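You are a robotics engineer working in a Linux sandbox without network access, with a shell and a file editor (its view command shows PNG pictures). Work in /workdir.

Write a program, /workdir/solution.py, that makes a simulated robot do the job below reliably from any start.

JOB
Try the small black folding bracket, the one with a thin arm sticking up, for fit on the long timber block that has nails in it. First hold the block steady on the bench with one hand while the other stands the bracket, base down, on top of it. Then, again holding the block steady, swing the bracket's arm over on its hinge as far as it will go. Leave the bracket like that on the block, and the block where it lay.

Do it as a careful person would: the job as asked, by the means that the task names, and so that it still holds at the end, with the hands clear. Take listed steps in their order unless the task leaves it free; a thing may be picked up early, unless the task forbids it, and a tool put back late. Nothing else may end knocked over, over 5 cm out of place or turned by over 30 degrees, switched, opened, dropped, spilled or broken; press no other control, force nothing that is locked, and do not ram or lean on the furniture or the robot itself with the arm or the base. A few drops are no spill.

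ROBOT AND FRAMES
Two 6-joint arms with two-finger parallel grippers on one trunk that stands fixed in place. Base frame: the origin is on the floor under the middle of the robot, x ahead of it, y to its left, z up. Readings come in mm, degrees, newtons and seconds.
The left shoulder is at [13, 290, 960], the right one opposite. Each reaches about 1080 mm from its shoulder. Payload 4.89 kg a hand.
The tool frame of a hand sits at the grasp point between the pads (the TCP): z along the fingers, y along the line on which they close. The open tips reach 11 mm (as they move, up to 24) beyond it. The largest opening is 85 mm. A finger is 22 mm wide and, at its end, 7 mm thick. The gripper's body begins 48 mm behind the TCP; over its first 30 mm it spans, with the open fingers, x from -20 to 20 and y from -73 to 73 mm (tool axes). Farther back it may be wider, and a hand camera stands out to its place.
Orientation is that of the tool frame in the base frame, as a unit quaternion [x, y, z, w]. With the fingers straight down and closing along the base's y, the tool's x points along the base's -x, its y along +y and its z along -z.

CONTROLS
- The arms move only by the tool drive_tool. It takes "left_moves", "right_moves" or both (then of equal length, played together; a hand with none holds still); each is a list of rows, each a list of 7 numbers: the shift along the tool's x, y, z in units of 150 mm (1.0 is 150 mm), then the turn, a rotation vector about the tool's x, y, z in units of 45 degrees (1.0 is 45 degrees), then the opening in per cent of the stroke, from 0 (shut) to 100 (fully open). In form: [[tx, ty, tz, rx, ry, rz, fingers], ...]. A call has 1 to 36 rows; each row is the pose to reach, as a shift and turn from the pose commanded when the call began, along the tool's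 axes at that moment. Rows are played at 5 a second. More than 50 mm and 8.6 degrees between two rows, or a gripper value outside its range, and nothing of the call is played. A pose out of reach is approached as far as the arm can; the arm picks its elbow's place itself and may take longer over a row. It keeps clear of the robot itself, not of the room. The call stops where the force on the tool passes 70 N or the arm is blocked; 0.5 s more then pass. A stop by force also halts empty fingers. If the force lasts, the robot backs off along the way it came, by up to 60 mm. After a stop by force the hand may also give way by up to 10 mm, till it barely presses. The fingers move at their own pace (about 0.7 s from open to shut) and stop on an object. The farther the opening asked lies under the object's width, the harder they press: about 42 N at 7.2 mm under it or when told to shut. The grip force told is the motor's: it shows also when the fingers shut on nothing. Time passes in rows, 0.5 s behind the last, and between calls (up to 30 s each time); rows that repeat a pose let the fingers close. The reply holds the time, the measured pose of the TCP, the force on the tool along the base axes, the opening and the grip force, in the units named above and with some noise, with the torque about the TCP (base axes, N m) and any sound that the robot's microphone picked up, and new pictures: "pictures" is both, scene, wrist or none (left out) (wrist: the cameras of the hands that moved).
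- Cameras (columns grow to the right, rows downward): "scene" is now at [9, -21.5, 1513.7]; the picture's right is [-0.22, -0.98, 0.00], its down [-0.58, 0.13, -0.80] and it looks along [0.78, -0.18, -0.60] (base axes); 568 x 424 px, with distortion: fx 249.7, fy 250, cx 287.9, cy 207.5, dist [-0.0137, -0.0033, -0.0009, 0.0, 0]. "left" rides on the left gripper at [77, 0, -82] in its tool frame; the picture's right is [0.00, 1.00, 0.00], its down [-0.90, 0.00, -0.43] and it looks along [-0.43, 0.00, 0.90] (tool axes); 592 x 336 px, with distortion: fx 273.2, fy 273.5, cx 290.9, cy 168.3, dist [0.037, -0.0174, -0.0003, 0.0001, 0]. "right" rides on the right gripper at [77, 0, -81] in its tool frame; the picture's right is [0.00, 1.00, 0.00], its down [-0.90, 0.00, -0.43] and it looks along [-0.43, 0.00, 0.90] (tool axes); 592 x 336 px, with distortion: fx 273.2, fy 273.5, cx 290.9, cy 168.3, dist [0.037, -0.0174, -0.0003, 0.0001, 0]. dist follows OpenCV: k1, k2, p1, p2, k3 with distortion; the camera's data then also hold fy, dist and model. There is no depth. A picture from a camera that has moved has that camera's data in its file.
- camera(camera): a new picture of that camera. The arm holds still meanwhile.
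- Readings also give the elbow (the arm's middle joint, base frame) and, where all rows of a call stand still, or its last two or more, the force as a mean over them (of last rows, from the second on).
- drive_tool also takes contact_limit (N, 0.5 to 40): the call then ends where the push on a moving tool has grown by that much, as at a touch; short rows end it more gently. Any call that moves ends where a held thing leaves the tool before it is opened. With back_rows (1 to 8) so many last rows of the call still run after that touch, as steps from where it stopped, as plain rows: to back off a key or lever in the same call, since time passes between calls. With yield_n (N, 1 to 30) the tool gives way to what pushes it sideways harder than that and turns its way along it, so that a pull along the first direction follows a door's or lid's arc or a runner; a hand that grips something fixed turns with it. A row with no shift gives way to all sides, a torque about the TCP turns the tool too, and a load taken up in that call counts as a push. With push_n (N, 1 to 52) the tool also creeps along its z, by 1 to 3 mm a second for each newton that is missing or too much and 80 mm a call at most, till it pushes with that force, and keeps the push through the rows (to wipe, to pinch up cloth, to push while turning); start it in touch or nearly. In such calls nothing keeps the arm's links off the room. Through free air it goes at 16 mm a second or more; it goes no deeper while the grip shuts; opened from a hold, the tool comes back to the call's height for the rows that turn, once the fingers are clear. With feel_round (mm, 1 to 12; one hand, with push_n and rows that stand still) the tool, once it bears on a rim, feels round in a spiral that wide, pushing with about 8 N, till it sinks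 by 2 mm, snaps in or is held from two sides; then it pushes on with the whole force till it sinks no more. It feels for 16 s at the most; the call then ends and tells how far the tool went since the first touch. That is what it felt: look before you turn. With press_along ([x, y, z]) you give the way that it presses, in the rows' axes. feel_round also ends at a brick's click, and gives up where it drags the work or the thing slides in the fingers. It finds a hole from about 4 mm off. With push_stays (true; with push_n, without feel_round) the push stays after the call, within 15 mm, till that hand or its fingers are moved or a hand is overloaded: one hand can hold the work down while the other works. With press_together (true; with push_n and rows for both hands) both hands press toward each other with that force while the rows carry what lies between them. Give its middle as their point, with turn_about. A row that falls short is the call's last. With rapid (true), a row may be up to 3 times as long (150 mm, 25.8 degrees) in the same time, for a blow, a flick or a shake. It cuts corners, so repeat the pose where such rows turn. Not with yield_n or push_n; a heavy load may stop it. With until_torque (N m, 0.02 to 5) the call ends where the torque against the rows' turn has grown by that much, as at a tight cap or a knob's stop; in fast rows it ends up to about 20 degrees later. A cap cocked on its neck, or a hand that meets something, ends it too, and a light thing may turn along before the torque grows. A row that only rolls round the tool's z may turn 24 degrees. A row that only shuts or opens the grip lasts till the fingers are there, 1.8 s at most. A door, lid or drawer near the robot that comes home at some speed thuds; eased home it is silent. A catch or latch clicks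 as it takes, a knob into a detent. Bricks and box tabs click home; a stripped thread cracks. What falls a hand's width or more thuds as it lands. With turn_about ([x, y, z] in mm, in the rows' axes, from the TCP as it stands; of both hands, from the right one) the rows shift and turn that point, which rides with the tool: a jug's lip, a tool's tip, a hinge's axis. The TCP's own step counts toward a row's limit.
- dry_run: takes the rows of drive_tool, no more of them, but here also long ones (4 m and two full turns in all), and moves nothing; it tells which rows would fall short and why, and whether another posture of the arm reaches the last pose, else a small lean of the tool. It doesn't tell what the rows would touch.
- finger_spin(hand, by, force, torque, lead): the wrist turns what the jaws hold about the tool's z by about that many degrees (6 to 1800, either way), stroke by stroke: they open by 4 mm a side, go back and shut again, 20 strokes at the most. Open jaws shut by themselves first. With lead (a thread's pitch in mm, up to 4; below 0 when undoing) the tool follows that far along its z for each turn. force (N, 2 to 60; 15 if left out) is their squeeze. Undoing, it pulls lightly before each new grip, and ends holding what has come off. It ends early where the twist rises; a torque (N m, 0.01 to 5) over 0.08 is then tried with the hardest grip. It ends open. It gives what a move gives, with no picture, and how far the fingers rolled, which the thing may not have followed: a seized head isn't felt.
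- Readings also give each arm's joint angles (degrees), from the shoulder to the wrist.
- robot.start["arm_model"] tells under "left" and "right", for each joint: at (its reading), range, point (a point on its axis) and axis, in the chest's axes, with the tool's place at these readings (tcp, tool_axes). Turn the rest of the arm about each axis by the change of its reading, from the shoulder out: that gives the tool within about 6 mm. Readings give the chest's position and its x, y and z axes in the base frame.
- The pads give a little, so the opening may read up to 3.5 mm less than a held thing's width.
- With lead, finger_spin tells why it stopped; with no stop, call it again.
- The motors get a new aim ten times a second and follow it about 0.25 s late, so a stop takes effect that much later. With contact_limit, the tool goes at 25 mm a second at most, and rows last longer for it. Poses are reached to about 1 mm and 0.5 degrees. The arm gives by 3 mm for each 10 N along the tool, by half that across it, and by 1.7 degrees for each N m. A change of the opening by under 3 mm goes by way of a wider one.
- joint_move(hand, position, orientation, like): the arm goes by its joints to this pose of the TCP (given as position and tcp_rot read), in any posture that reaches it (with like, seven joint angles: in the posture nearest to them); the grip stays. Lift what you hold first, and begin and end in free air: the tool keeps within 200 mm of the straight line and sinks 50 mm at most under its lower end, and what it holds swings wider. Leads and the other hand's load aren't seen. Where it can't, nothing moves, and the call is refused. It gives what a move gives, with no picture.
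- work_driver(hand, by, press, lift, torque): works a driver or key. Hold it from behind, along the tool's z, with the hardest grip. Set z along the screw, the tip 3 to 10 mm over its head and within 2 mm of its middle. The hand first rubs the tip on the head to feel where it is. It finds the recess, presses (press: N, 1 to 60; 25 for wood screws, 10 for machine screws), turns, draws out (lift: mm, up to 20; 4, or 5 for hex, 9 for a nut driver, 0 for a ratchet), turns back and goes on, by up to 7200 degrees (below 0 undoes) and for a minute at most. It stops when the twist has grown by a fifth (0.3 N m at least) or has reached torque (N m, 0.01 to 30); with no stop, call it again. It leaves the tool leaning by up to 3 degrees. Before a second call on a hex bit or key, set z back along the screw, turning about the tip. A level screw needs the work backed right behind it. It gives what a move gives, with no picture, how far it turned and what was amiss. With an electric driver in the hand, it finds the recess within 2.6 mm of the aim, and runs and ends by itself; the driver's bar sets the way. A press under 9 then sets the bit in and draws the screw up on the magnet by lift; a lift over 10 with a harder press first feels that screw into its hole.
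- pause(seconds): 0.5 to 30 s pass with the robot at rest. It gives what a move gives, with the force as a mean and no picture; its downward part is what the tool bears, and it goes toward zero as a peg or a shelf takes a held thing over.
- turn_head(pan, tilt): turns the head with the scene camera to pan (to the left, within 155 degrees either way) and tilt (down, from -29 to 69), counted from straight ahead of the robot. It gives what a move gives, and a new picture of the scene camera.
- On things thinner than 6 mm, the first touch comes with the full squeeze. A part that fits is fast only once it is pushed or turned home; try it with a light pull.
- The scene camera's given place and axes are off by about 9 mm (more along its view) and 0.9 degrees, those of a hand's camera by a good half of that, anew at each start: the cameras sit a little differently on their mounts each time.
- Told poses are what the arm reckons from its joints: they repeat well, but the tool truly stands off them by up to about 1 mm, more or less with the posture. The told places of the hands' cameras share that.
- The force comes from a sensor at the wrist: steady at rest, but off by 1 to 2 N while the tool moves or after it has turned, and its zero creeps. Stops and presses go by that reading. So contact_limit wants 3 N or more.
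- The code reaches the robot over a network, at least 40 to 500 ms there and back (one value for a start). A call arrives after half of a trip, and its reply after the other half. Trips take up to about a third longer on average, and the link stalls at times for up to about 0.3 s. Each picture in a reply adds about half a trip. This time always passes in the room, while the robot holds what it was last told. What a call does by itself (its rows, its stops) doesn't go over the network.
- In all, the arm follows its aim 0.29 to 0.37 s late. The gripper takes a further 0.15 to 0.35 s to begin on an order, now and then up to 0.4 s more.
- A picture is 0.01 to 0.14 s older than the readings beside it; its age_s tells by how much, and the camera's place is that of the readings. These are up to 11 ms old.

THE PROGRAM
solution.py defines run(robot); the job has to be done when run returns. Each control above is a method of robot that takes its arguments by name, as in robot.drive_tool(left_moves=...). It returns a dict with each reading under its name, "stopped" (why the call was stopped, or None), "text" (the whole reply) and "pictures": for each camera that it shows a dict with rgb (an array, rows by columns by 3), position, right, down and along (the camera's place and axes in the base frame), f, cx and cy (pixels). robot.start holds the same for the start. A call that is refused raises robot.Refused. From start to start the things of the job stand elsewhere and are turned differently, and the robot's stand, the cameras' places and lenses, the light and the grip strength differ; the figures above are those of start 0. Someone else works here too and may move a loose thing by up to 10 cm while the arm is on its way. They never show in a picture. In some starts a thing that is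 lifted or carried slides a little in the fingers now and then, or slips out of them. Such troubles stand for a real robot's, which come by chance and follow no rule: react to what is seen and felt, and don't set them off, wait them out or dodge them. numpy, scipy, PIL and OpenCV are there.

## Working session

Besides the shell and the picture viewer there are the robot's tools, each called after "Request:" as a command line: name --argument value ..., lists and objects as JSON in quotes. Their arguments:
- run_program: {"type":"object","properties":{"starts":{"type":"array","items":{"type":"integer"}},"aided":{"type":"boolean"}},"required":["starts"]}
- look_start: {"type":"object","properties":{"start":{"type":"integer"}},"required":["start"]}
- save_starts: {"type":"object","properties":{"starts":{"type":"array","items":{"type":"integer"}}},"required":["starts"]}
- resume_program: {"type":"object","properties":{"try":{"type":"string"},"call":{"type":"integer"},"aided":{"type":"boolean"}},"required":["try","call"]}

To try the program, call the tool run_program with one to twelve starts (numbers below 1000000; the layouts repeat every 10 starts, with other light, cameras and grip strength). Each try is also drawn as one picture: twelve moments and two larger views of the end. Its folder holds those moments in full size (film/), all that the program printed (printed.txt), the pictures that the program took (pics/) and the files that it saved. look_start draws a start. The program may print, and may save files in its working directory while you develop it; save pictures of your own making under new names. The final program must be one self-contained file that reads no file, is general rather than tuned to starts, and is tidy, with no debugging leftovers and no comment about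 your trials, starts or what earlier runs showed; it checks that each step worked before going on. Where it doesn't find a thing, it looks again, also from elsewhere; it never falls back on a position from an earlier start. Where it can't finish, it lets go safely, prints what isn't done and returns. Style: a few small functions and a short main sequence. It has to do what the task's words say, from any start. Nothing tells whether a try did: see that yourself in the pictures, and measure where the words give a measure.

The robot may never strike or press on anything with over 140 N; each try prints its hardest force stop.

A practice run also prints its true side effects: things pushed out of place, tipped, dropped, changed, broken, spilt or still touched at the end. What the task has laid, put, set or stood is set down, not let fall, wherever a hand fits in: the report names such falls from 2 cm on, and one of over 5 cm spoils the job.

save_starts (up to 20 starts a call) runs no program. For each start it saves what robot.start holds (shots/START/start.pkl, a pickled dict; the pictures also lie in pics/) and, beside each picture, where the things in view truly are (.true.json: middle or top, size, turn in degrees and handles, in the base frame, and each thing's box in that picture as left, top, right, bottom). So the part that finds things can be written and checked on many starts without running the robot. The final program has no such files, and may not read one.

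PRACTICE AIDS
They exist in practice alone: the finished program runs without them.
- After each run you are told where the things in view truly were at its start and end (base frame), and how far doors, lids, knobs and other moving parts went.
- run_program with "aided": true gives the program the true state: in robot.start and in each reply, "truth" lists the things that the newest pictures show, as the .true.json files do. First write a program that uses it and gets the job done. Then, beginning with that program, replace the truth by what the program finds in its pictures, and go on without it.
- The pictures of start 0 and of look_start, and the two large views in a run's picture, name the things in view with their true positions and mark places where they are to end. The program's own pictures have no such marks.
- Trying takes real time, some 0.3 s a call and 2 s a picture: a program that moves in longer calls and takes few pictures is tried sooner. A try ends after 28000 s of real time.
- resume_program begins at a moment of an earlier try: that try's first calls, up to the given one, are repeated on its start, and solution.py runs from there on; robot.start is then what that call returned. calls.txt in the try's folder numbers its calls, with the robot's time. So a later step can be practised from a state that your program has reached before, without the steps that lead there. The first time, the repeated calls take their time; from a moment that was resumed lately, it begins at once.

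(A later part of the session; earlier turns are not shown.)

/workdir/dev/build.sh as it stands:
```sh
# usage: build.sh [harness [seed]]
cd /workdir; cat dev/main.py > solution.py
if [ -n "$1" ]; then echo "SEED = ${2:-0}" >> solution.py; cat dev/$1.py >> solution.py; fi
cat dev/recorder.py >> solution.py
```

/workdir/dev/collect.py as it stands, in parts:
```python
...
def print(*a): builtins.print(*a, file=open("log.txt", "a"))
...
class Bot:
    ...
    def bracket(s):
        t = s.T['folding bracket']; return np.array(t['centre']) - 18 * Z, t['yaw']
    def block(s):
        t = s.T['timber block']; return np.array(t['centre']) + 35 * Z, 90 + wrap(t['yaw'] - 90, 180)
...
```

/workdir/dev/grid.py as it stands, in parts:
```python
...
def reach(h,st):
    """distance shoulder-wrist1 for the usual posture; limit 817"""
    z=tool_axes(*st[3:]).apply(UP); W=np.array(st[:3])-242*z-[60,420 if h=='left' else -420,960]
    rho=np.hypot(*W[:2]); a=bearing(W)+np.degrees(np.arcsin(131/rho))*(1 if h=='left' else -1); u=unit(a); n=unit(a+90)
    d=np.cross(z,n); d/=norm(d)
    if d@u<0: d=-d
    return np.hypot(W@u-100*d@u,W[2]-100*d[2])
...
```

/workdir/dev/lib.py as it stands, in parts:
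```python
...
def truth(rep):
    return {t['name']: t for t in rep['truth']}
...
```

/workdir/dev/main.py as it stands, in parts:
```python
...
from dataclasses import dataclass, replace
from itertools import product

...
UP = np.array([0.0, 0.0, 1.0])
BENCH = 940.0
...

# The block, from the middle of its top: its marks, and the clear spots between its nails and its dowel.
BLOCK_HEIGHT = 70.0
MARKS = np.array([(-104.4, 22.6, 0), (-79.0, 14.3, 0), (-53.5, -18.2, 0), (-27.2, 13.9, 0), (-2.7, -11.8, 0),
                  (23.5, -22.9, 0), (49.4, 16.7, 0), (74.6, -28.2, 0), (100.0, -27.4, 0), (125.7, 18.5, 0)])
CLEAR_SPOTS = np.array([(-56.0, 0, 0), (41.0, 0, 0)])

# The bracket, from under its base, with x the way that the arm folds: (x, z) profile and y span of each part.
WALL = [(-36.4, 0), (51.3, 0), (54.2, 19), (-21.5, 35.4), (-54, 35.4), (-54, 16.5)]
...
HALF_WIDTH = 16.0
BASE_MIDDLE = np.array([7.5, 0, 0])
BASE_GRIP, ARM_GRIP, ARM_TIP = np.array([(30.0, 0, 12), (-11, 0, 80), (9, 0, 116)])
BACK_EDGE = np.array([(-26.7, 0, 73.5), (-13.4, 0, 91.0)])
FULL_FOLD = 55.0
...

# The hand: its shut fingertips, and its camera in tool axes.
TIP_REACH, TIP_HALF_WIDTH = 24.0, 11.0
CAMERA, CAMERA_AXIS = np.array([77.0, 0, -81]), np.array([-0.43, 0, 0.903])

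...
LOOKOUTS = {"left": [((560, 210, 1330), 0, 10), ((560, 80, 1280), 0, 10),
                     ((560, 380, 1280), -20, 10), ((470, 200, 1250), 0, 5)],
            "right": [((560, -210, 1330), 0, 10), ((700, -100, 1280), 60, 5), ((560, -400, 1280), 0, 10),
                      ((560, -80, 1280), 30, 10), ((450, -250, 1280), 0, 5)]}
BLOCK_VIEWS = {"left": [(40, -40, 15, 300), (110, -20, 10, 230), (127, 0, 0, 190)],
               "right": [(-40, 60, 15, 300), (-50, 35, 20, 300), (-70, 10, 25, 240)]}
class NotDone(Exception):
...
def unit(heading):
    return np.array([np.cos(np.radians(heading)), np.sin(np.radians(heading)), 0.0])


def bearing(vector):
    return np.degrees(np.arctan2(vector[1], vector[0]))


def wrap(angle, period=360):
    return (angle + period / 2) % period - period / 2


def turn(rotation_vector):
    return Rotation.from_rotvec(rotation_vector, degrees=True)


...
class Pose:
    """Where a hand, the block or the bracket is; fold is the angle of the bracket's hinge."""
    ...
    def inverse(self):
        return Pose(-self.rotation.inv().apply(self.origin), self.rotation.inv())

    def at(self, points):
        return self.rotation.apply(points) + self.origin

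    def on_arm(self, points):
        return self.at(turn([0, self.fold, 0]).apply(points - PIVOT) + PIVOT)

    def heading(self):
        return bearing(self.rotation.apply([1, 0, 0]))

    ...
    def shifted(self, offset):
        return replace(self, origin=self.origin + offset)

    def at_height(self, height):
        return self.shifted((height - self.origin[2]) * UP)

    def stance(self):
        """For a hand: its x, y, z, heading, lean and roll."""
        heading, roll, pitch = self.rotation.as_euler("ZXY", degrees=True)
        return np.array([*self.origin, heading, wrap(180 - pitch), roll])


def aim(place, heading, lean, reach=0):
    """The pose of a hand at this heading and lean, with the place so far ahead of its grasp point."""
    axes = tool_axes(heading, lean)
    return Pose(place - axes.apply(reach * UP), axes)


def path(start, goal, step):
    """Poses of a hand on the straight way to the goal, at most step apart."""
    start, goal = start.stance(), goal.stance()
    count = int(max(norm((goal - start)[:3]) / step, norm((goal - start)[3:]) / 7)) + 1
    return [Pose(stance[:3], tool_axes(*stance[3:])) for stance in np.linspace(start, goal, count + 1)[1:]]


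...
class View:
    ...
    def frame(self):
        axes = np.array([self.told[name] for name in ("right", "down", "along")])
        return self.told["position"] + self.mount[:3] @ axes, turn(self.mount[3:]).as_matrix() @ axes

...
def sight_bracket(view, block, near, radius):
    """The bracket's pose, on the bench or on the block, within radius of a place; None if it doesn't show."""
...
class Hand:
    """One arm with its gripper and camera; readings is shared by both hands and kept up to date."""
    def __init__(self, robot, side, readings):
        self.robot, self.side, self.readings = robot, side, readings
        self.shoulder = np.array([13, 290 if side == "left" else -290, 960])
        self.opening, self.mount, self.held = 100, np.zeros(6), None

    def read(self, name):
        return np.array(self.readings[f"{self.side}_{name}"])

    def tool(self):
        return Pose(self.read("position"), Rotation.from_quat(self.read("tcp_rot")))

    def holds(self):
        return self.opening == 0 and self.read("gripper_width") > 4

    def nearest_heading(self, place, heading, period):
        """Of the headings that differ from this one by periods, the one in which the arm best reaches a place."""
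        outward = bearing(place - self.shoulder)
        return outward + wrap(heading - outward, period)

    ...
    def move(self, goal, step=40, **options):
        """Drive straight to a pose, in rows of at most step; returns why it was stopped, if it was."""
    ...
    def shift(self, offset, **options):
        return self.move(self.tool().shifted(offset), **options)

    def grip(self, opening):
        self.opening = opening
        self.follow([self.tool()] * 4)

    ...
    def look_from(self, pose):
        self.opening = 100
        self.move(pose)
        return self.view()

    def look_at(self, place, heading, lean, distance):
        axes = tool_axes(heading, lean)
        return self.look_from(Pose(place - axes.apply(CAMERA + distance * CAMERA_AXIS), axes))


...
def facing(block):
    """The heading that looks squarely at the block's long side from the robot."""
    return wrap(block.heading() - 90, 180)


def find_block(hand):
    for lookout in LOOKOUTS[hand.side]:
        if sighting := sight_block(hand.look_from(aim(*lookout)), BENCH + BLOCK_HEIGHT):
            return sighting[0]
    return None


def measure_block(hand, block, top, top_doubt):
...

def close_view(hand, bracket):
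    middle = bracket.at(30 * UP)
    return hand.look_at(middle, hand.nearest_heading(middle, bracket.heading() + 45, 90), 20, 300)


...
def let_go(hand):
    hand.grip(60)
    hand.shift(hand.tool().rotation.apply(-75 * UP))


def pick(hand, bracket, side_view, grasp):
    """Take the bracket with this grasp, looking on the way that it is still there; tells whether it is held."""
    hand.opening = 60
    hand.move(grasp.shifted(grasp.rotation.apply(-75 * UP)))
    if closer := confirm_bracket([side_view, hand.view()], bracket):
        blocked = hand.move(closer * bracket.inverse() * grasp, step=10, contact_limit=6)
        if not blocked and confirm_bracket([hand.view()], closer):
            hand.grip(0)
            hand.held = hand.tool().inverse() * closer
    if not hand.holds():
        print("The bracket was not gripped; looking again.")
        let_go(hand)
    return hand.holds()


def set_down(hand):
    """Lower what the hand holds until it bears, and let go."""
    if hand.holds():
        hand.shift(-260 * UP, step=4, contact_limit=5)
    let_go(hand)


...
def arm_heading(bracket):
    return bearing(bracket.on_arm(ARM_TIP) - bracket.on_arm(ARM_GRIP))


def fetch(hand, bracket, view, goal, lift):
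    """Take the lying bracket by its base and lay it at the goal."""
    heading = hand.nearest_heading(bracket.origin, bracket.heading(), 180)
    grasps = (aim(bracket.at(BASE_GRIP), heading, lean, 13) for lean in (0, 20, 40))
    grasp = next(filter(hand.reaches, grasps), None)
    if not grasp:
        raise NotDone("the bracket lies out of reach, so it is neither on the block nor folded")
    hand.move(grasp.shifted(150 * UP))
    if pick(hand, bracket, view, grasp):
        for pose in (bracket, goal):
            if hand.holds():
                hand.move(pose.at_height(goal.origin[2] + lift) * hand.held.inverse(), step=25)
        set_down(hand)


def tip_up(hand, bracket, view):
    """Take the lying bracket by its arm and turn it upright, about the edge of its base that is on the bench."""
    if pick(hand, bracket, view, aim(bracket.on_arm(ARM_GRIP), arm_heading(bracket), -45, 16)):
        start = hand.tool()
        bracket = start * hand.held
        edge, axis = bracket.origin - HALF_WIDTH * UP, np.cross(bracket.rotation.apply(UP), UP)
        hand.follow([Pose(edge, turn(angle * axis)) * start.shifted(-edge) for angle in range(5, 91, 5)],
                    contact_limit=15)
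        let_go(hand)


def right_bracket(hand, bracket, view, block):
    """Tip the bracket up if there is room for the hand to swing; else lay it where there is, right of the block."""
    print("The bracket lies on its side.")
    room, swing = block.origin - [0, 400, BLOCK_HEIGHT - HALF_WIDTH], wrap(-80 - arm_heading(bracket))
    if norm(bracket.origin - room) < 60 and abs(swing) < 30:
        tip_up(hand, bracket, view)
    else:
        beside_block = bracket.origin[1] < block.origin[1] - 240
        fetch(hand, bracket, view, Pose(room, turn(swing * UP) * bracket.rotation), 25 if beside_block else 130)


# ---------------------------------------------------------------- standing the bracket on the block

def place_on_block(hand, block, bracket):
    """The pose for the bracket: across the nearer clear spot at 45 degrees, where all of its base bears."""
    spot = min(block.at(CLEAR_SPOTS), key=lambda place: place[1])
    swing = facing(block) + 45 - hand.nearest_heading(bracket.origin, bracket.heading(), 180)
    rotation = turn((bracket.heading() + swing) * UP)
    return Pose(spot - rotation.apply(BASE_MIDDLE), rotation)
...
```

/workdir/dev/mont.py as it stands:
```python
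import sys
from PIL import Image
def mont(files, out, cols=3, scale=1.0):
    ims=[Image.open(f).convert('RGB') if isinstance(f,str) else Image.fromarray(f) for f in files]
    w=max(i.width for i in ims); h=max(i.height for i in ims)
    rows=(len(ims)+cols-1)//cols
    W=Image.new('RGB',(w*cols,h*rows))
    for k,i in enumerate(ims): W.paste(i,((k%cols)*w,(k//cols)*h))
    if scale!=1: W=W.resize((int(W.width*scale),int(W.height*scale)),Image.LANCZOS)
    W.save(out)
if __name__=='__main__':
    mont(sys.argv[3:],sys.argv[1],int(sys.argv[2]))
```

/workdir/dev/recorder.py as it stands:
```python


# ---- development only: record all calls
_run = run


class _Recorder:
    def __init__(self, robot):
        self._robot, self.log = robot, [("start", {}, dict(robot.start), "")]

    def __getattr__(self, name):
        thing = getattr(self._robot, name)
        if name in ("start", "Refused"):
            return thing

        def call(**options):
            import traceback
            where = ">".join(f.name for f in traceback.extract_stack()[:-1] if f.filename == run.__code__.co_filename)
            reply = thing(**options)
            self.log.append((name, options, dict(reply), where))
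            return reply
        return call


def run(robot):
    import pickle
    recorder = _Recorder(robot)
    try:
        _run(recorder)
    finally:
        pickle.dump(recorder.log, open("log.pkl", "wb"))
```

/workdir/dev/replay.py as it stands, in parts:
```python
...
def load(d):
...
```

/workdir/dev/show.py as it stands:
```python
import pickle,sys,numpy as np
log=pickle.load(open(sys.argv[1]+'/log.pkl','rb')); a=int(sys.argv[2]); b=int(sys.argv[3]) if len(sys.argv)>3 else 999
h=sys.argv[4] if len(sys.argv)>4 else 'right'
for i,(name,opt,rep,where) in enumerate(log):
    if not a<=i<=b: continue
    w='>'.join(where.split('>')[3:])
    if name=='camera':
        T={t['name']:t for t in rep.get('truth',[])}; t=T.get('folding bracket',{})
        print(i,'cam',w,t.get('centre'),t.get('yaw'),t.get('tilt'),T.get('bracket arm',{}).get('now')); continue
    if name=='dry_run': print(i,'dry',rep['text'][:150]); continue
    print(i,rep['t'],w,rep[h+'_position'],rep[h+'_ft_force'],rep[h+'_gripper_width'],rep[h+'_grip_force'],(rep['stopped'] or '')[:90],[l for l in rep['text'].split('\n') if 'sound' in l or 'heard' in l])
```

View /workdir/m1.png

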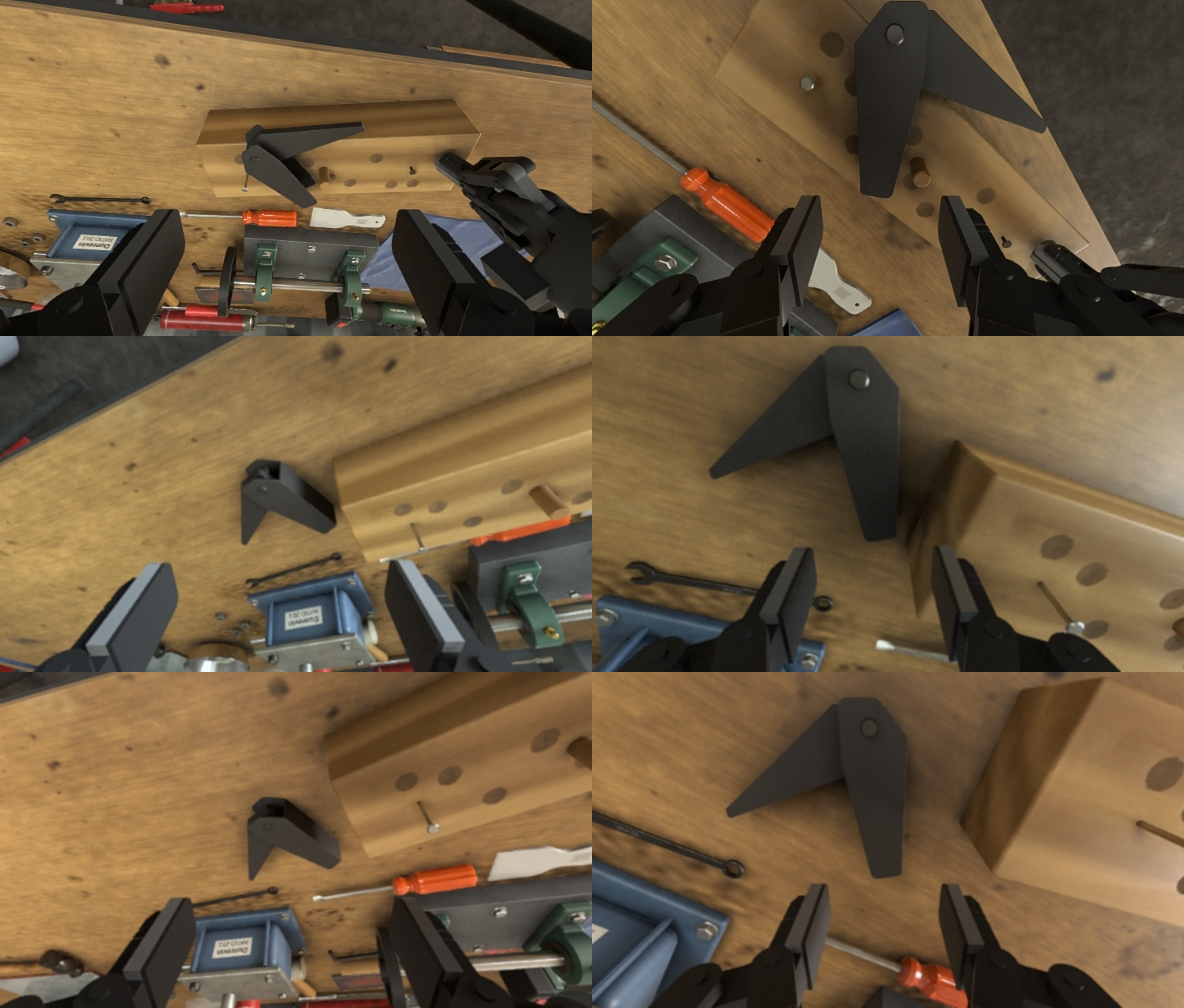

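```bash
cd /workdir; cp dev/main.py dev/main_v3.py; python3 - <<'E'
p='/workdir/dev/main.py'; s=open(p).read()
def rep(a,b,n=1):
    global s
    assert s.count(a)==n,(s.count(a),a); s=s.replace(a,b)
rep('from itertools import product','from itertools import islice, product')
rep('''# The block, from the middle of its top: its marks, and the clear spots between its nails and its dowel.
''','''# The block, from the middle of its top: its marks, the clear spots between its nails and its dowel,
# and boxes (middle, half size) that hold it and them.
''')
rep('''CLEAR_SPOTS = np.array([(-56.0, 0, 0), (41.0, 0, 0)])
''','''CLEAR_SPOTS = np.array([(-56.0, 0, 0), (41.0, 0, 0)])
BOXES = np.array([((0, 0, -35), (150, 45, 35)), *(((x, 0, 15), (7, 7, 15)) for x in (-100, -10, 90))])
''')
rep('''BASE_GRIP, ARM_GRIP, ARM_TIP = np.array([(30.0, 0, 12), (-11, 0, 80), (9, 0, 116)])
''','''BASE_GRIPS = np.array([(30.0, 0, 12), (8, 0, 14), (45, 0, 10)])
ARM_GRIP, ARM_END, ARM_TIP = np.array([(-11.0, 0, 80), (0, 0, 100), (9, 0, 116)])
''')
rep('''# The hand: its shut fingertips, and its camera in tool axes.
TIP_REACH, TIP_HALF_WIDTH = 24.0, 11.0
''','''# The hand, in tool axes: its shut fingertips, points on its half open fingers, and its camera.
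TIP_REACH, TIP_HALF_WIDTH = 24.0, 11.0
HALF_OPEN = 50
FINGERS = np.array([*product((-11, 0, 11), (-28, -18, 18, 28), (20, 5, -10)),
                    *product((-20, 0, 20), (-52, -35, 35, 52), (-22, -45))], float)
''')
rep('''            "right": [((560, -210, 1330), 0, 10), ((700, -100, 1280), 60, 5), ((560, -400, 1280), 0, 10),
                      ((560, -80, 1280), 30, 10), ((450, -250, 1280), 0, 5)]}
''','''            "right": [((560, -210, 1330), 0, 10), ((560, -400, 1280), 0, 10),
                      ((560, -80, 1280), 30, 10), ((450, -250, 1280), 0, 5)]}
''')
rep('''        self.opening, self.mount, self.held = 100, np.zeros(6), None
''','''        self.opening, self.mount, self.held, self.misses = 100, np.zeros(6), None, 0
''')
rep('''def close_view(hand, bracket):
    middle = bracket.at(30 * UP)
    return hand.look_at(middle, hand.nearest_heading(middle, bracket.heading() + 45, 90), 20, 300)
''','''def close_view(hand, bracket, swing=0):
    """A picture from the bracket's nearest diagonal, or from so much farther round."""
    middle = bracket.at(30 * UP)
    return hand.look_at(middle, hand.nearest_heading(middle, bracket.heading() + 45, 90) + swing, 20, 300)
''')
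rep('''    for lookout in LOOKOUTS[hand.side]:
        if guess := sight_bracket(hand.look_from(aim(*lookout)), block, hand.shoulder, 1000):
            view = close_view(hand, guess)
            if bracket := sight_bracket(view, block, guess.origin, 150):
                return bracket, view
''','''    first, *others = LOOKOUTS[hand.side]
    behind_block = block.origin + turn(facing(block) * UP).apply([70, -190, 240]), facing(block) + 90, 10
    for lookout in (first, behind_block, *others):
        if guess := sight_bracket(hand.look_from(aim(*lookout)), block, hand.shoulder, 1000):
            for swing in (0, 90):
                view = close_view(hand, guess, swing)
                if bracket := sight_bracket(view, block, guess.origin, 150):
                    return bracket, view
''')
rep('    hand.grip(60)\n','    hand.grip(HALF_OPEN)\n'); rep('    hand.opening = 60\n','    hand.opening = HALF_OPEN\n')
rep('''            hand.held = hand.tool().inverse() * closer
    if not hand.holds():
''','''            hand.held = hand.tool().inverse() * closer
    hand.misses = 0 if hand.holds() else hand.misses + 1
    if hand.misses:
''')
a=s.index('def fetch('); b=s.index('    hand.move(grasp.shifted(150 * UP))')
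s=s[:a]+'''def clearance(grasp, block):
    """How far the half open fingers stay from the block, its nails and its dowel."""
    fingers = (block.inverse() * grasp).at(FINGERS)
    return min(norm(np.maximum(np.abs(fingers - middle) - half, 0), axis=1).min() for middle, half in BOXES)


def lying_grasp(hand, bracket, block):
    """A grasp on the lying bracket's base or arm that is clear of the block; after a miss, the next best one."""
    grips = [(place, bracket.heading()) for place in bracket.at(BASE_GRIPS)]
    grips += [(bracket.on_arm(place), arm_heading(bracket)) for place in (ARM_GRIP, ARM_END)]
    grasps = [aim(place, hand.nearest_heading(place, heading, 180), lean, 13)
              for lean in (0, 20, -20, 40) for place, heading in grips]
    grasps.sort(key=lambda grasp: -min(clearance(grasp, block), 6))
    for grasp in islice(filter(hand.reaches, grasps), hand.misses, None):
        return grasp
    raise NotDone("the bracket cannot be gripped where it lies, so it is neither on the block nor folded")


def fetch(hand, bracket, view, grasp, goal, lift):
    """Take the lying bracket and lay it at the goal."""
'''+s[b:]
rep('''        fetch(hand, bracket, view, Pose(room, turn(swing * UP) * bracket.rotation), 25 if beside_block else 130)
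''','''        goal = Pose(room, turn(swing * UP) * bracket.rotation)
        fetch(hand, bracket, view, lying_grasp(hand, bracket, block), goal, 25 if beside_block else 130)
''')
open(p,'w').write(s)
E
cat > /tmp/v.py <<'E'
import sys; sys.path.insert(0,'/workdir/dev')
from replay import *
import main
class H:
    misses=0; shoulder=np.array([13,-290,960]); nearest_heading=Hand.nearest_heading
    def reaches(s,g): return True
for s in(102,103,109):
    V,b=load(f'023_start{s}'); v=V[37]; pos,axes=v.frame(); g=sight_bracket(v,b,pos+300*axes[2],150); h=H()
    print(s,{n:np.round(b.inverse().at(v.truth[n]['centre'])).tolist() for n in('started nail','beech dowel','rusty nail') if n in v.truth})
    for h.misses in range(6):
        q=lying_grasp(h,g,b); print('  ',np.round(g.inverse().at(q.at(13*UP))),np.round(q.stance()[3:]),round(clearance(q,b),1))
E
python3 /tmp/v.py; sh dev/build.sh dropper 1
```

```text
102 {'started nail': [-101.0, 0.0, 7.0], 'beech dowel': [-12.0, -0.0, 0.0], 'rusty nail': [89.0, 1.0, -12.0]}
   [ 8. -0. 14.] [53.  0.  0.] 8.7
   [-8. -0. 79.] [111.   0.   0.] 8.7
   [ 3. -0. 98.] [111.   0.   0.] 8.7
   [ 8. -0. 14.] [53. 20.  0.] 5.3
   [ 8. -0. 14.] [ 53. -20.   0.] 5.3
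   [-8. -0. 79.] [111.  20.   0.] 5.3
103 {'started nail': [-102.0, 1.0, 7.0], 'beech dowel': [-12.0, -1.0, -0.0], 'rusty nail': [88.0, -3.0, -12.0]}
   [-8.  0. 79.] [-38.   0.   0.] 60.1
   [ 3.  0. 98.] [-38.   0.   0.] 74.8
   [-8.  0. 79.] [-38.  20.   0.] 48.1
   [ 3.  0. 98.] [-38.  20.   0.] 62.9
   [-8.  0. 79.] [-38. -20.   0.] 68.6
   [ 3.  0. 98.] [-38. -20.   0.] 83.3
109 {'started nail': [-102.0, 0.0, 7.0], 'beech dowel': [-12.0, -1.0, -0.0], 'rusty nail': [88.0, -2.0, -12.0]}
   [-9. -0. 79.] [-26.   0.   0.] 77.7
   [ 3.  0. 98.] [-26.   0.   0.] 97.9
   [ 8. -0. 14.] [32. 20.  0.] 8.1
   [-9. -0. 79.] [-26.  20.   0.] 62.7
   [ 3.  0. 98.] [-26.  20.   0.] 81.4
   [45. -0. 10.] [ 32. -20.   0.] 11.9
```

```bash
cd /workdir; sed -i 's/for x in (-100, -10, 90)/for x in (-101, -11, 89)/' dev/main.py; sh dev/build.sh dropper 1
```

```text
(no output)
```

Request:
run_program --starts '[101,102,103,109]' --aided true

```text
start 101: the program ran to its end; ended at 248 s after 80 calls; force stops 0; side effects: none; picture: runs/024_start101/film.png
truly, at the start (base frame, mm): timber block middle [719.0, 83.0, 975.0], turned -94.0 degrees; folding bracket middle [806.0, -144.0, 958.0], turned -116.0 degrees; bracket arm middle [815.0, -124.0, 995.0], turned to 0.0 degrees (shut 0.0, open 55.0); beech dowel middle [720.0, 93.0, 1010.0], slid to 0.0 (shut 0.0, open 25.0); started nail middle [727.0, 183.0, 1017.0], slid to 0.0 (shut 0.0, open 28.0); rusty nail middle [712.0, -7.0, 998.0], slid to 0.0 (shut 0.0, open 30.0)
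truly, at the end (base frame, mm): timber block middle [719.0, 83.0, 975.0], turned -95.0 degrees; folding bracket middle [720.0, 47.0, 1028.0], turned -140.0 degrees; bracket arm middle [721.0, 48.0, 1035.0], turned to 55.0 degrees (shut 0.0, open 55.0); started nail middle [727.0, 183.0, 1017.0], slid to 0.0 (shut 0.0, open 28.0); beech dowel middle [720.0, 93.0, 1010.0], slid to 0.0 (shut 0.0, open 25.0); broad plastic scraper middle [926.0, 248.0, 942.0], turned -87.0 degrees; orange flat screwdriver middle [930.0, 48.0, 953.0], turned -86.0 degrees; shaft handwheel middle [1050.0, 97.0, 1019.0], turned to -0.0 degrees (shut 0.0, open 360.0)
truly, parts that move: bracket arm turns from 0 (shut) to 55 (open) degrees: 0 at the start, 0 to 55 on the way, 55 at the end; beech dowel slides from 0 (shut) to 25 (open) mm: 0 at the start, 0 to 0 on the way, 0 at the end; started nail slides from 0 (shut) to 28 (open) mm: 0 at the start, 0 to 0 on the way, 0 at the end; rusty nail slides from 0 (shut) to 30 (open) mm: 0 at the start, 0 to 0 on the way, 0 at the end; shaft handwheel turns from 0 (shut) to 360 (open) degrees: -0 at the start, -0 to -0 on the way, -0 at the end; gearbox cover slides from -1 (shut) to 1 (open) mm: 0 at the start, 0 to 0 on the way, 0 at the end; hex cover bolt turns from 0 (shut) to 180 (open) degrees: 0 at the start, 0 to 0 on the way, 0 at the end; socket cap screw turns from 0 (shut) to 360 (open) degrees: 0 at the start, 0 to 0 on the way, 0 at the end
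harness: dropping 2 rows before the end of 9
The bracket lies on its side.

start 102: the program ran to its end; ended at 187 s after 78 calls; force stops 0; side effects: none; picture: runs/024_start102/film.png
truly, at the start (base frame, mm): timber block middle [636.0, 166.0, 975.0], turned 101.0 degrees; folding bracket middle [703.0, -189.0, 958.0], turned -56.0 degrees; bracket arm middle [690.0, -171.0, 995.0], turned to 0.0 degrees (shut 0.0, open 55.0); beech dowel middle [638.0, 156.0, 1010.0], slid to 0.0 (shut 0.0, open 25.0); rusty nail middle [619.0, 254.0, 998.0], slid to 0.0 (shut 0.0, open 30.0); orange flat screwdriver middle [830.0, 48.0, 953.0], turned -86.0 degrees; broad plastic scraper middle [826.0, 248.0, 942.0], turned -87.0 degrees
truly, at the end (base frame, mm): timber block middle [636.0, 166.0, 975.0], turned 101.0 degrees; folding bracket middle [644.0, 106.0, 1028.0], turned 56.0 degrees; bracket arm middle [643.0, 105.0, 1035.0], turned to 55.0 degrees (shut 0.0, open 55.0); rusty nail middle [619.0, 255.0, 998.0], slid to 0.0 (shut 0.0, open 30.0); beech dowel middle [638.0, 156.0, 1010.0], slid to 0.0 (shut 0.0, open 25.0); started nail middle [654.0, 68.0, 1017.0], slid to 0.0 (shut 0.0, open 28.0); broad plastic scraper middle [826.0, 248.0, 942.0], turned -87.0 degrees; orange flat screwdriver middle [830.0, 48.0, 953.0], turned -86.0 degrees; shaft handwheel middle [950.0, 97.0, 1019.0], turned to -0.0 degrees (shut 0.0, open 360.0)
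truly, parts that move: bracket arm turns from 0 (shut) to 55 (open) degrees: 0 at the start, 0 to 55 on the way, 55 at the end; beech dowel slides from 0 (shut) to 25 (open) mm: 0 at the start, 0 to 0 on the way, 0 at the end; rusty nail slides from 0 (shut) to 30 (open) mm: 0 at the start, 0 to 0 on the way, 0 at the end; started nail slides from 0 (shut) to 28 (open) mm: 0 at the start, 0 to 0 on the way, 0 at the end; socket cap screw turns from 0 (shut) to 360 (open) degrees: 0 at the start, 0 to 0 on the way, 0 at the end; shaft handwheel turns from 0 (shut) to 360 (open) degrees: -0 at the start, -0 to -0 on the way, -0 at the end; gearbox cover slides from -1 (shut) to 1 (open) mm: 0 at the start, 0 to 0 on the way, 0 at the end; filler pipe turns from 0 (shut) to 180 (open) degrees: 0 at the start, 0 to 0 on the way, 0 at the end
The bracket slipped out of the fingers.

start 103: the program ran to its end; ended at 180 s after 81 calls; force stops 0; side effects: none; picture: runs/024_start103/film.png
truly, at the start (base frame, mm): timber block middle [745.0, 36.0, 975.0], turned 91.0 degrees; folding bracket middle [653.0, -283.0, 958.0], turned 32.0 degrees; bracket arm middle [634.0, -295.0, 995.0], turned to 0.0 degrees (shut 0.0, open 55.0); started nail middle [746.0, -64.0, 1017.0], slid to 0.0 (shut 0.0, open 28.0); beech dowel middle [745.0, 26.0, 1010.0], slid to 0.0 (shut 0.0, open 25.0)
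truly, at the end (base frame, mm): timber block middle [745.0, 36.0, 975.0], turned 91.0 degrees; folding bracket middle [741.0, -25.0, 1028.0], turned 46.0 degrees; bracket arm middle [740.0, -25.0, 1035.0], turned to 55.0 degrees (shut 0.0, open 55.0); rusty nail middle [744.0, 126.0, 998.0], slid to 0.0 (shut 0.0, open 30.0); beech dowel middle [745.0, 26.0, 1010.0], slid to 0.0 (shut 0.0, open 25.0); started nail middle [746.0, -64.0, 1017.0], slid to -0.0 (shut 0.0, open 28.0); broad plastic scraper middle [876.0, 197.0, 942.0], turned -87.0 degrees; orange flat screwdriver middle [880.0, -2.0, 953.0], turned -86.0 degrees; shaft handwheel middle [1000.0, 47.0, 1019.0], turned to -0.0 degrees (shut 0.0, open 360.0); hex cover bolt middle [946.0, -182.0, 1037.0], turned to 0.0 degrees (shut 0.0, open 180.0)
truly, parts that move: bracket arm turns from 0 (shut) to 55 (open) degrees: 0 at the start, 0 to 55 on the way, 55 at the end; started nail slides from 0 (shut) to 28 (open) mm: 0 at the start, 0 to 0 on the way, -0 at the end; beech dowel slides from 0 (shut) to 25 (open) mm: 0 at the start, 0 to 0 on the way, 0 at the end; shaft handwheel turns from 0 (shut) to 360 (open) degrees: -0 at the start, -0 to -0 on the way, -0 at the end; hex cover bolt turns from 0 (shut) to 180 (open) degrees: 0 at the start, 0 to 0 on the way, 0 at the end; rusty nail slides from 0 (shut) to 30 (open) mm: 0 at the start, 0 to 0 on the way, 0 at the end; gearbox cover slides from -1 (shut) to 1 (open) mm: 0 at the start, 0 to 0 on the way, 0 at the end; filler pipe turns from 0 (shut) to 180 (open) degrees: 0 at the start, 0 to 0 on the way, 0 at the end
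harness: dropping 5 rows before the end of 11
The bracket lies on its side.

start 109: the program ran to its end; ended at 125 s after 65 calls; force stops 0; side effects: none; picture: runs/024_start109/film.png
truly, at the start (base frame, mm): timber block middle [711.0, 98.0, 975.0], turned 105.0 degrees; folding bracket middle [741.0, -139.0, 958.0], turned 45.0 degrees; bracket arm middle [726.0, -155.0, 995.0], turned to 0.0 degrees (shut 0.0, open 55.0); started nail middle [737.0, 1.0, 1017.0], slid to 0.0 (shut 0.0, open 28.0); beech dowel middle [714.0, 88.0, 1010.0], slid to 0.0 (shut 0.0, open 25.0)
truly, at the end (base frame, mm): timber block middle [711.0, 98.0, 975.0], turned 105.0 degrees; folding bracket middle [722.0, 38.0, 1028.0], turned 61.0 degrees; bracket arm middle [721.0, 37.0, 1035.0], turned to 55.0 degrees (shut 0.0, open 55.0); rusty nail middle [688.0, 185.0, 998.0], slid to -0.0 (shut 0.0, open 30.0); beech dowel middle [714.0, 88.0, 1010.0], slid to -0.0 (shut 0.0, open 25.0); started nail middle [737.0, 1.0, 1017.0], slid to 0.0 (shut 0.0, open 28.0); broad plastic scraper middle [926.0, 197.0, 942.0], turned -87.0 degrees; orange flat screwdriver middle [930.0, -2.0, 953.0], turned -86.0 degrees; shaft handwheel middle [1050.0, 47.0, 1019.0], turned to -0.0 degrees (shut 0.0, open 360.0)
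truly, parts that move: bracket arm turns from 0 (shut) to 55 (open) degrees: 0 at the start, 0 to 55 on the way, 55 at the end; started nail slides from 0 (shut) to 28 (open) mm: 0 at the start, 0 to 0 on the way, 0 at the end; beech dowel slides from 0 (shut) to 25 (open) mm: 0 at the start, 0 to 0 on the way, -0 at the end; rusty nail slides from 0 (shut) to 30 (open) mm: 0 at the start, 0 to 0 on the way, -0 at the end; shaft handwheel turns from 0 (shut) to 360 (open) degrees: -0 at the start, -0 to -0 on the way, -0 at the end; socket cap screw turns from 0 (shut) to 360 (open) degrees: 0 at the start, 0 to 0 on the way, 0 at the end; gearbox cover slides from -1 (shut) to 1 (open) mm: 0 at the start, 0 to 0 on the way, 0 at the end; filler pipe turns from 0 (shut) to 180 (open) degrees: 0 at the start, 0 to 0 on the way, 0 at the end
harness: dropping 3 rows before the end of 8
```

```bash
cd /workdir; python3 dev/story.py '024_*'
```

```text
024_start101 20 find [806,-144,958]y-116 t0 f0.0 | 28 grip 8.1 | 35 find [810,-58,956]y-129 t90 f2.9 | 39 fetch SHORT | 40 fetch/pick SHORT | 44 grip 24.4 | 45 fetch STOP 5 (right hand): the held thing left the tool; the comma | 45 fetch SHORT | 47 fetch/set_down SHORT | 49 find [862,-77,958]y-99 t0 f1.9 | 58 grip 8.1 | 77 find/close_view [720,47,1028]y-140 t0 f55.0
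024_start102 20 find [703,-189,958]y-56 t0 f0.0 | 28 grip 7.9 | 29 carry/bring STOP 6 (right hand): the held thing left the tool; the comma | 33 find [699,-183,958]y-58 t0 f2.6 | 41 grip 7.9 | 44 carry/bring STOP 16 (right hand): the held thing left the tool; the comm | 48 find [678,-16,958]y8 t0 f9.3 | 56 grip 7.9 | 68 find/close_view [643,106,1028]y56 t0 f2.4 | 75 find/close_view [644,106,1028]y56 t0 f55.0
024_start103 20 find [653,-283,958]y32 t0 f0.0 | 28 grip 8.1 | 35 find [719,-168,956]y30 t90 f3.7 | 44 grip 23.9 | 45 fetch STOP 6 (right hand): the held thing left the tool; the comma | 49 find [744,-203,958]y4 t0 f9.6 | 57 grip 8.1 | 71 find/close_view [741,-25,1028]y46 t0 f0.2 | 78 find/close_view [741,-25,1028]y46 t0 f55.0
024_start109 20 find [741,-139,958]y45 t0 f0.0 | 28 grip 8.0 | 35 find [770,-89,958]y52 t0 f8.8 | 43 grip 8.0 | 55 find/close_view [722,38,1028]y61 t0 f3.1 | 62 find/close_view [722,38,1028]y61 t0 f55.0
```

```bash
cd /workdir; python3 dev/show.py runs/024_start103 39 49 right | cut -c1-260;  python3 dev/show.py runs/024_start101 38 49 right | cut -c1-260; python3 - <<'E'
import pickle
for s,ks in((103,(44,45)),(101,(39,44,45))):
    log=pickle.load(open(f'/workdir/runs/024_start{s}/log.pkl','rb'))
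    for k in ks: print(s,k,log[k][2]['text'][:700].replace('\n',' | '))
E
cat > /tmp/v.py <<'E'
import sys; sys.path.insert(0,'/workdir/dev')
from replay import *
ims=[]
for s in(103,101):
    V,b=load(f'024_start{s}'); ims+=[V[i].rgb.astype(np.uint8) for i in(41,43)]
mont(ims,'/workdir/m1.png',2)
E
python3 /tmp/v.py
```

```text
39 69.7 right_bracket>fetch>move>follow [743.5, -221.9, 1118.6] [0.9, 2.5, 1.0] 84.9 0.0  []
40 71.5 right_bracket>fetch>pick>move>follow [744.4, -220.7, 1043.5] [0.6, 2.0, 1.4] 42.8 0.0  []
41 cam right_bracket>fetch>pick>view [719.0, -168.0, 956.0] 30.0 90 3.7
42 75.7 right_bracket>fetch>pick>move>follow [742.4, -221.5, 969.5] [0.5, 0.2, -0.1] 42.8 0.1  []
43 cam right_bracket>fetch>pick>view [719.0, -168.0, 956.0] 30.0 90 3.7
44 78.1 right_bracket>fetch>pick>grip>follow [742.5, -221.2, 969.0] [0.8, 0.9, 0.3] 23.9 20.5  []
45 80.0 right_bracket>fetch>move>follow [744.4, -220.9, 1056.5] [0.5, -0.2, 0.2] 0.0 17.2 stopped in row 6 (right hand): the held thing left the tool; the commanded pose is now the []
46 82.3 right_bracket>fetch>set_down>let_go>grip>follow [743.6, -221.1, 1057.9] [0.5, 0.3, 0.2] 42.5 0.1  []
47 83.5 right_bracket>fetch>set_down>let_go>shift>move>follow [744.0, -220.6, 1132.5] [0.4, 0.4, -0.2] 42.5 0.2  []
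48 85.8 find_bracket>look_from>move>follow [560.1, -210.0, 1330.6] [0.0, -0.4, -0.4] 85.2 0.0  []
49 cam find_bracket>look_from>view [744.0, -203.0, 958.0] 4.0 0 9.6
38 dry every row is in reach
39 130.8 right_bracket>fetch>move>follow [822.8, -88.3, 1117.7] [-0.6, 8.3, -3.5] 85.3 0.0  []
40 133.2 right_bracket>fetch>pick>move>follow [841.7, -90.9, 1075.7] [-1.0, 8.7, -3.7] 43.2 0.1  []
41 cam right_bracket>fetch>pick>view [810.0, -58.0, 956.0] -129.0 90 2.9
42 140.4 right_bracket>fetch>pick>move>follow [859.6, -88.9, 969.3] [-0.7, 1.0, -0.5] 43.2 0.2  []
43 cam right_bracket>fetch>pick>view [810.0, -58.0, 956.0] -129.0 90 2.9
44 143.8 right_bracket>fetch>pick>grip>follow [859.1, -89.1, 969.3] [0.8, 1.5, 1.9] 24.4 24.1  []
45 146.0 right_bracket>fetch>move>follow [859.8, -89.9, 1035.5] [0.7, 0.9, -0.6] 0.0 19.2 stopped in row 5 (right hand): the held thing left the tool; the commanded pose is now the []
46 148.6 right_bracket>fetch>set_down>let_go>grip>follow [859.9, -90.1, 1035.5] [-0.2, 0.7, -0.5] 42.4 0.0  []
47 150.0 right_bracket>fetch>set_down>let_go>shift>move>follow [857.6, -90.5, 1043.9] [0.0, 1.1, -0.8] 42.4 0.1  []
48 153.4 find_bracket>look_from>move>follow [559.4, -210.4, 1330.7] [0.5, -4.4, 1.8] 85.3 0.0  []
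49 cam find_bracket>look_from>view [862.0, -77.0, 958.0] -99.0 0 1.9
103 44 t: 78.1 | left_position: [726.3, 162.2, 1035.8] | left_tcp_rot: [0.485, 0.856, -0.088, 0.155] | left_ft_force: [-0.8, 0.3, 16.3] | left_mean force: [-0.6, 0.22, 16.0] | left_still pressing with: 15 | left_wrist_torque: [-0.04, 0.02, -0.01] | left_gripper_width: 0.0 | left_grip_force: 10.8 | left_joint angles: [4.6, 22.5, 0.0, 84.0, 118.7, 73.4, -52.7] | left_elbow: [222.0, 399.7, 1353.0] | right_position: [742.5, -221.2, 969.0] | right_tcp_rot: [0.232, 0.973, 0.002, -0.002] | right_ft_force: [0.8, 0.9, 0.3] | right_mean force: [0.52, 0.29, 0.1] | right_wrist_torque: [-0.11, 0.05, -0.06] | right_gripper_width: 23.9 | right_grip_force: 20.5 | right_joint angles: [5.3, 31.7, 0.0, 74.8, 106.2, 89.7, 32.1] | right_elbow: [281.2, -393
103 45 t: 80.0 | left_position: [726.4, 162.1, 1035.8] | left_tcp_rot: [0.486, 0.856, -0.089, 0.153] | left_ft_force: [1.6, -0.9, 13.6] | left_still pressing with: 15 | left_wrist_torque: [-0.03, 0.06, -0.02] | left_gripper_width: 0.0 | left_grip_force: 10.2 | left_joint angles: [4.6, 22.5, 0.0, 83.9, 118.4, 73.4, -52.7] | left_elbow: [222.0, 399.7, 1353.0] | right_position: [744.4, -220.9, 1056.5] | right_tcp_rot: [0.232, 0.973, 0.002, 0.0] | right_ft_force: [0.5, -0.2, 0.2] | right_wrist_torque: [0.02, 0.04, 0.0] | right_gripper_width: 0.0 | right_grip_force: 17.2 | right_joint angles: [5.3, 29.5, 0.0, 65.1, 94.6, 89.8, 32.1] | right_elbow: [268.0, -394.0, 1330.0] | right joints allow a turn about the tool's z of: [140.0, -200.0] | c
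101 39 t: 130.8 | left_position: [710.2, 207.8, 1036.0] | left_tcp_rot: [0.524, 0.833, -0.09, 0.151] | left_ft_force: [1.7, 0.2, 13.4] | left_still pressing with: 15 | left_wrist_torque: [0.0, -0.06, 0.0] | left_gripper_width: 0.0 | left_grip_force: 14.5 | left_joint angles: [0.3, 19.2, 0.0, 87.9, 116.7, 72.1, -62.5] | left_elbow: [200.1, 411.9, 1361.0] | right_position: [822.8, -88.3, 1117.7] | right_tcp_rot: [0.444, 0.895, -0.017, 0.041] | right_ft_force: [-0.6, 8.3, -3.5] | right_wrist_torque: [-1.07, -0.34, -0.16] | right_gripper_width: 85.3 | right_grip_force: 0.0 | right_joint angles: [15.6, 59.3, 0.0, 3.7, 65.3, 94.6, 68.3] | right_elbow: [410.1, -315.0, 1177.0] | right hand out of reach, approached as far as the arm can: row 
101 44 t: 143.8 | left_position: [710.2, 207.8, 1035.9] | left_tcp_rot: [0.525, 0.833, -0.089, 0.151] | left_ft_force: [1.8, 0.3, 15.5] | left_mean force: [1.6, 0.1, 15.59] | left_still pressing with: 15 | left_wrist_torque: [-0.04, -0.05, 0.01] | left_gripper_width: 0.0 | left_grip_force: 14.1 | left_joint angles: [0.3, 19.2, 0.0, 87.9, 116.7, 72.1, -62.5] | left_elbow: [199.9, 411.8, 1361.2] | right_position: [859.1, -89.1, 969.3] | right_tcp_rot: [0.586, 0.81, 0.001, -0.001] | right_ft_force: [0.8, 1.5, 1.9] | right_mean force: [0.61, 1.27, 0.79] | right_wrist_torque: [-0.09, -0.02, -0.06] | right_gripper_width: 24.4 | right_grip_force: 24.1 | right_joint angles: [13.6, 59.0, 0.0, 26.3, 85.3, 89.9, 85.4] | right_elbow: [411.9, -328.
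101 45 t: 146.0 | left_position: [710.2, 207.8, 1035.9] | left_tcp_rot: [0.525, 0.833, -0.09, 0.151] | left_ft_force: [2.0, -0.2, 15.2] | left_still pressing with: 15 | left_wrist_torque: [0.02, 0.01, 0.0] | left_gripper_width: 0.0 | left_grip_force: 13.6 | left_joint angles: [0.3, 19.2, 0.0, 87.9, 116.7, 72.1, -62.5] | left_elbow: [199.9, 411.8, 1361.2] | right_position: [859.8, -89.9, 1035.5] | right_tcp_rot: [0.586, 0.811, 0.003, 0.003] | right_ft_force: [0.7, 0.9, -0.6] | right_wrist_torque: [-0.11, 0.02, 0.01] | right_gripper_width: 0.0 | right_grip_force: 19.2 | right_joint angles: [13.5, 66.7, 0.0, 1.2, 68.3, 90.0, 85.3] | right_elbow: [438.1, -322.0, 1128.0] | right hand out of reach, approached as far as the arm can: row 4 (
```

View /workdir/m1.png

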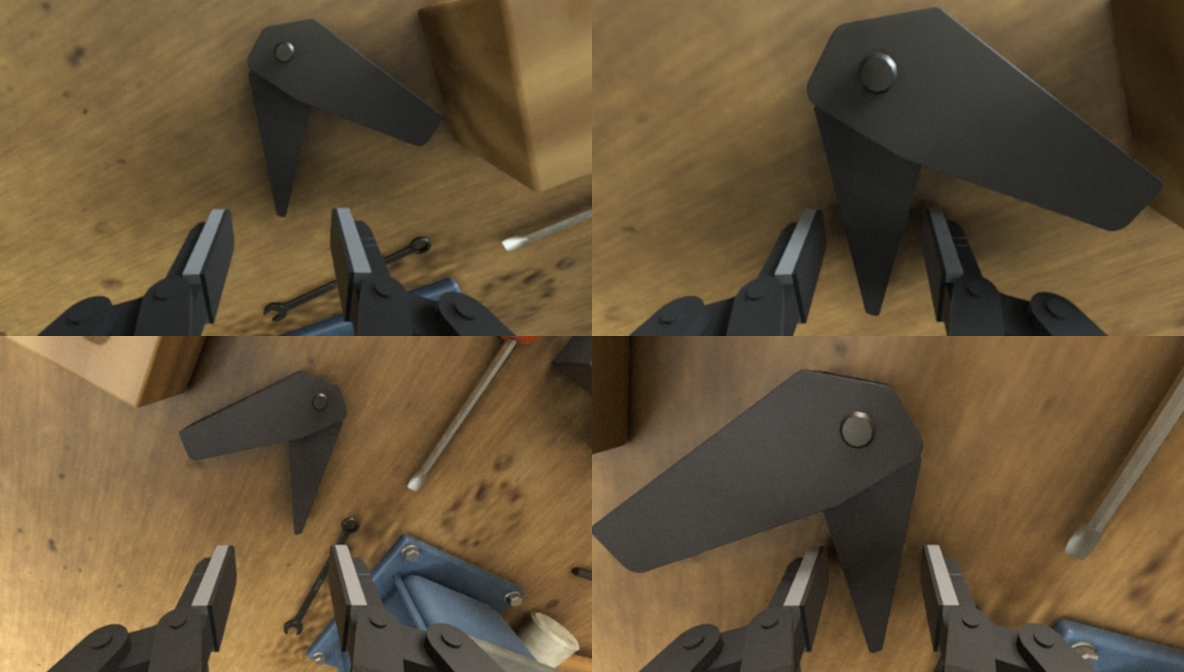

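```bash
cd /workdir; python3 - <<'E'
p='/workdir/dev/main.py'; s=open(p).read()
def rep(a,b,n=1):
    global s
    assert s.count(a)==n,(s.count(a),a); s=s.replace(a,b)
rep('''ARM_GRIP, ARM_END, ARM_TIP = np.array([(-11.0, 0, 80), (0, 0, 100), (9, 0, 116)])
''','''ARM_GRIP, ARM_TIP = np.array([(-11.0, 0, 80), (9, 0, 116)])
''')
a=s.index('def lying_grasp('); b=s.index('def tip_up(')
s=s[:a]+'''def clear_grasps(hand, block, places, heading):
    """The grasps on these places of the lying bracket that are clear of the block and in reach."""
    for lean, place in product((0, 20, -20, 40), places):
        grasp = aim(place, hand.nearest_heading(place, heading, 180), lean, 13)
        if clearance(grasp, block) > 2 and hand.reaches(grasp, grasp.at_height(BENCH + 160)):
            yield grasp


def fetch(hand, bracket, view, grasp, goal, lift):
    """Lift the lying bracket and lay it at the goal."""
    hand.move(grasp.shifted(150 * UP))
    if pick(hand, bracket, view, grasp):
        for pose in (bracket, goal):
            if hand.holds():
                hand.move(pose.at_height(goal.origin[2] + lift) * hand.held.inverse(), step=25)
        set_down(hand)


def drag(hand, bracket, view, grasp, heading):
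    """Slide the lying bracket some way along this heading."""
    hand.move(grasp.shifted(150 * UP))
    if pick(hand, bracket, view, grasp):
        hand.shift(120 * unit(heading), step=5, contact_limit=10)
        let_go(hand)


'''+s[b:]
a=s.index('def right_bracket('); b=s.index('# ---------------------------------------------------------------- standing the bracket')
s=s[:a]+'''def right_bracket(hand, bracket, view, block):
    """Tip the bracket up if there is room for the hand to swing; else get it to where there is, right of the block."""
    print("The bracket lies on its side.")
    room, swing = block.origin - [0, 400, BLOCK_HEIGHT - HALF_WIDTH], wrap(-80 - arm_heading(bracket))
    by_base = clear_grasps(hand, block, bracket.at(BASE_GRIPS), bracket.heading())
    by_arm = clear_grasps(hand, block, [bracket.on_arm(ARM_GRIP)], arm_heading(bracket))
    if norm(bracket.origin - room) < 60 and abs(swing) < 30:
        tip_up(hand, bracket, view)
    elif grasp := next(islice(by_base, hand.misses, None), None):
        lift = 25 if bracket.origin[1] < block.origin[1] - 240 else 130
        fetch(hand, bracket, view, grasp, Pose(room, turn(swing * UP) * bracket.rotation), lift)
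    elif grasp := next(by_arm, None):
        drag(hand, bracket, view, grasp, bearing(room - bracket.origin))
    else:
        raise NotDone("the bracket cannot be gripped where it lies, so it is neither on the block nor folded")


'''+s[b:]
open(p,'w').write(s)
E
sh dev/build.sh dropper 1
```

```text
(no output)
```

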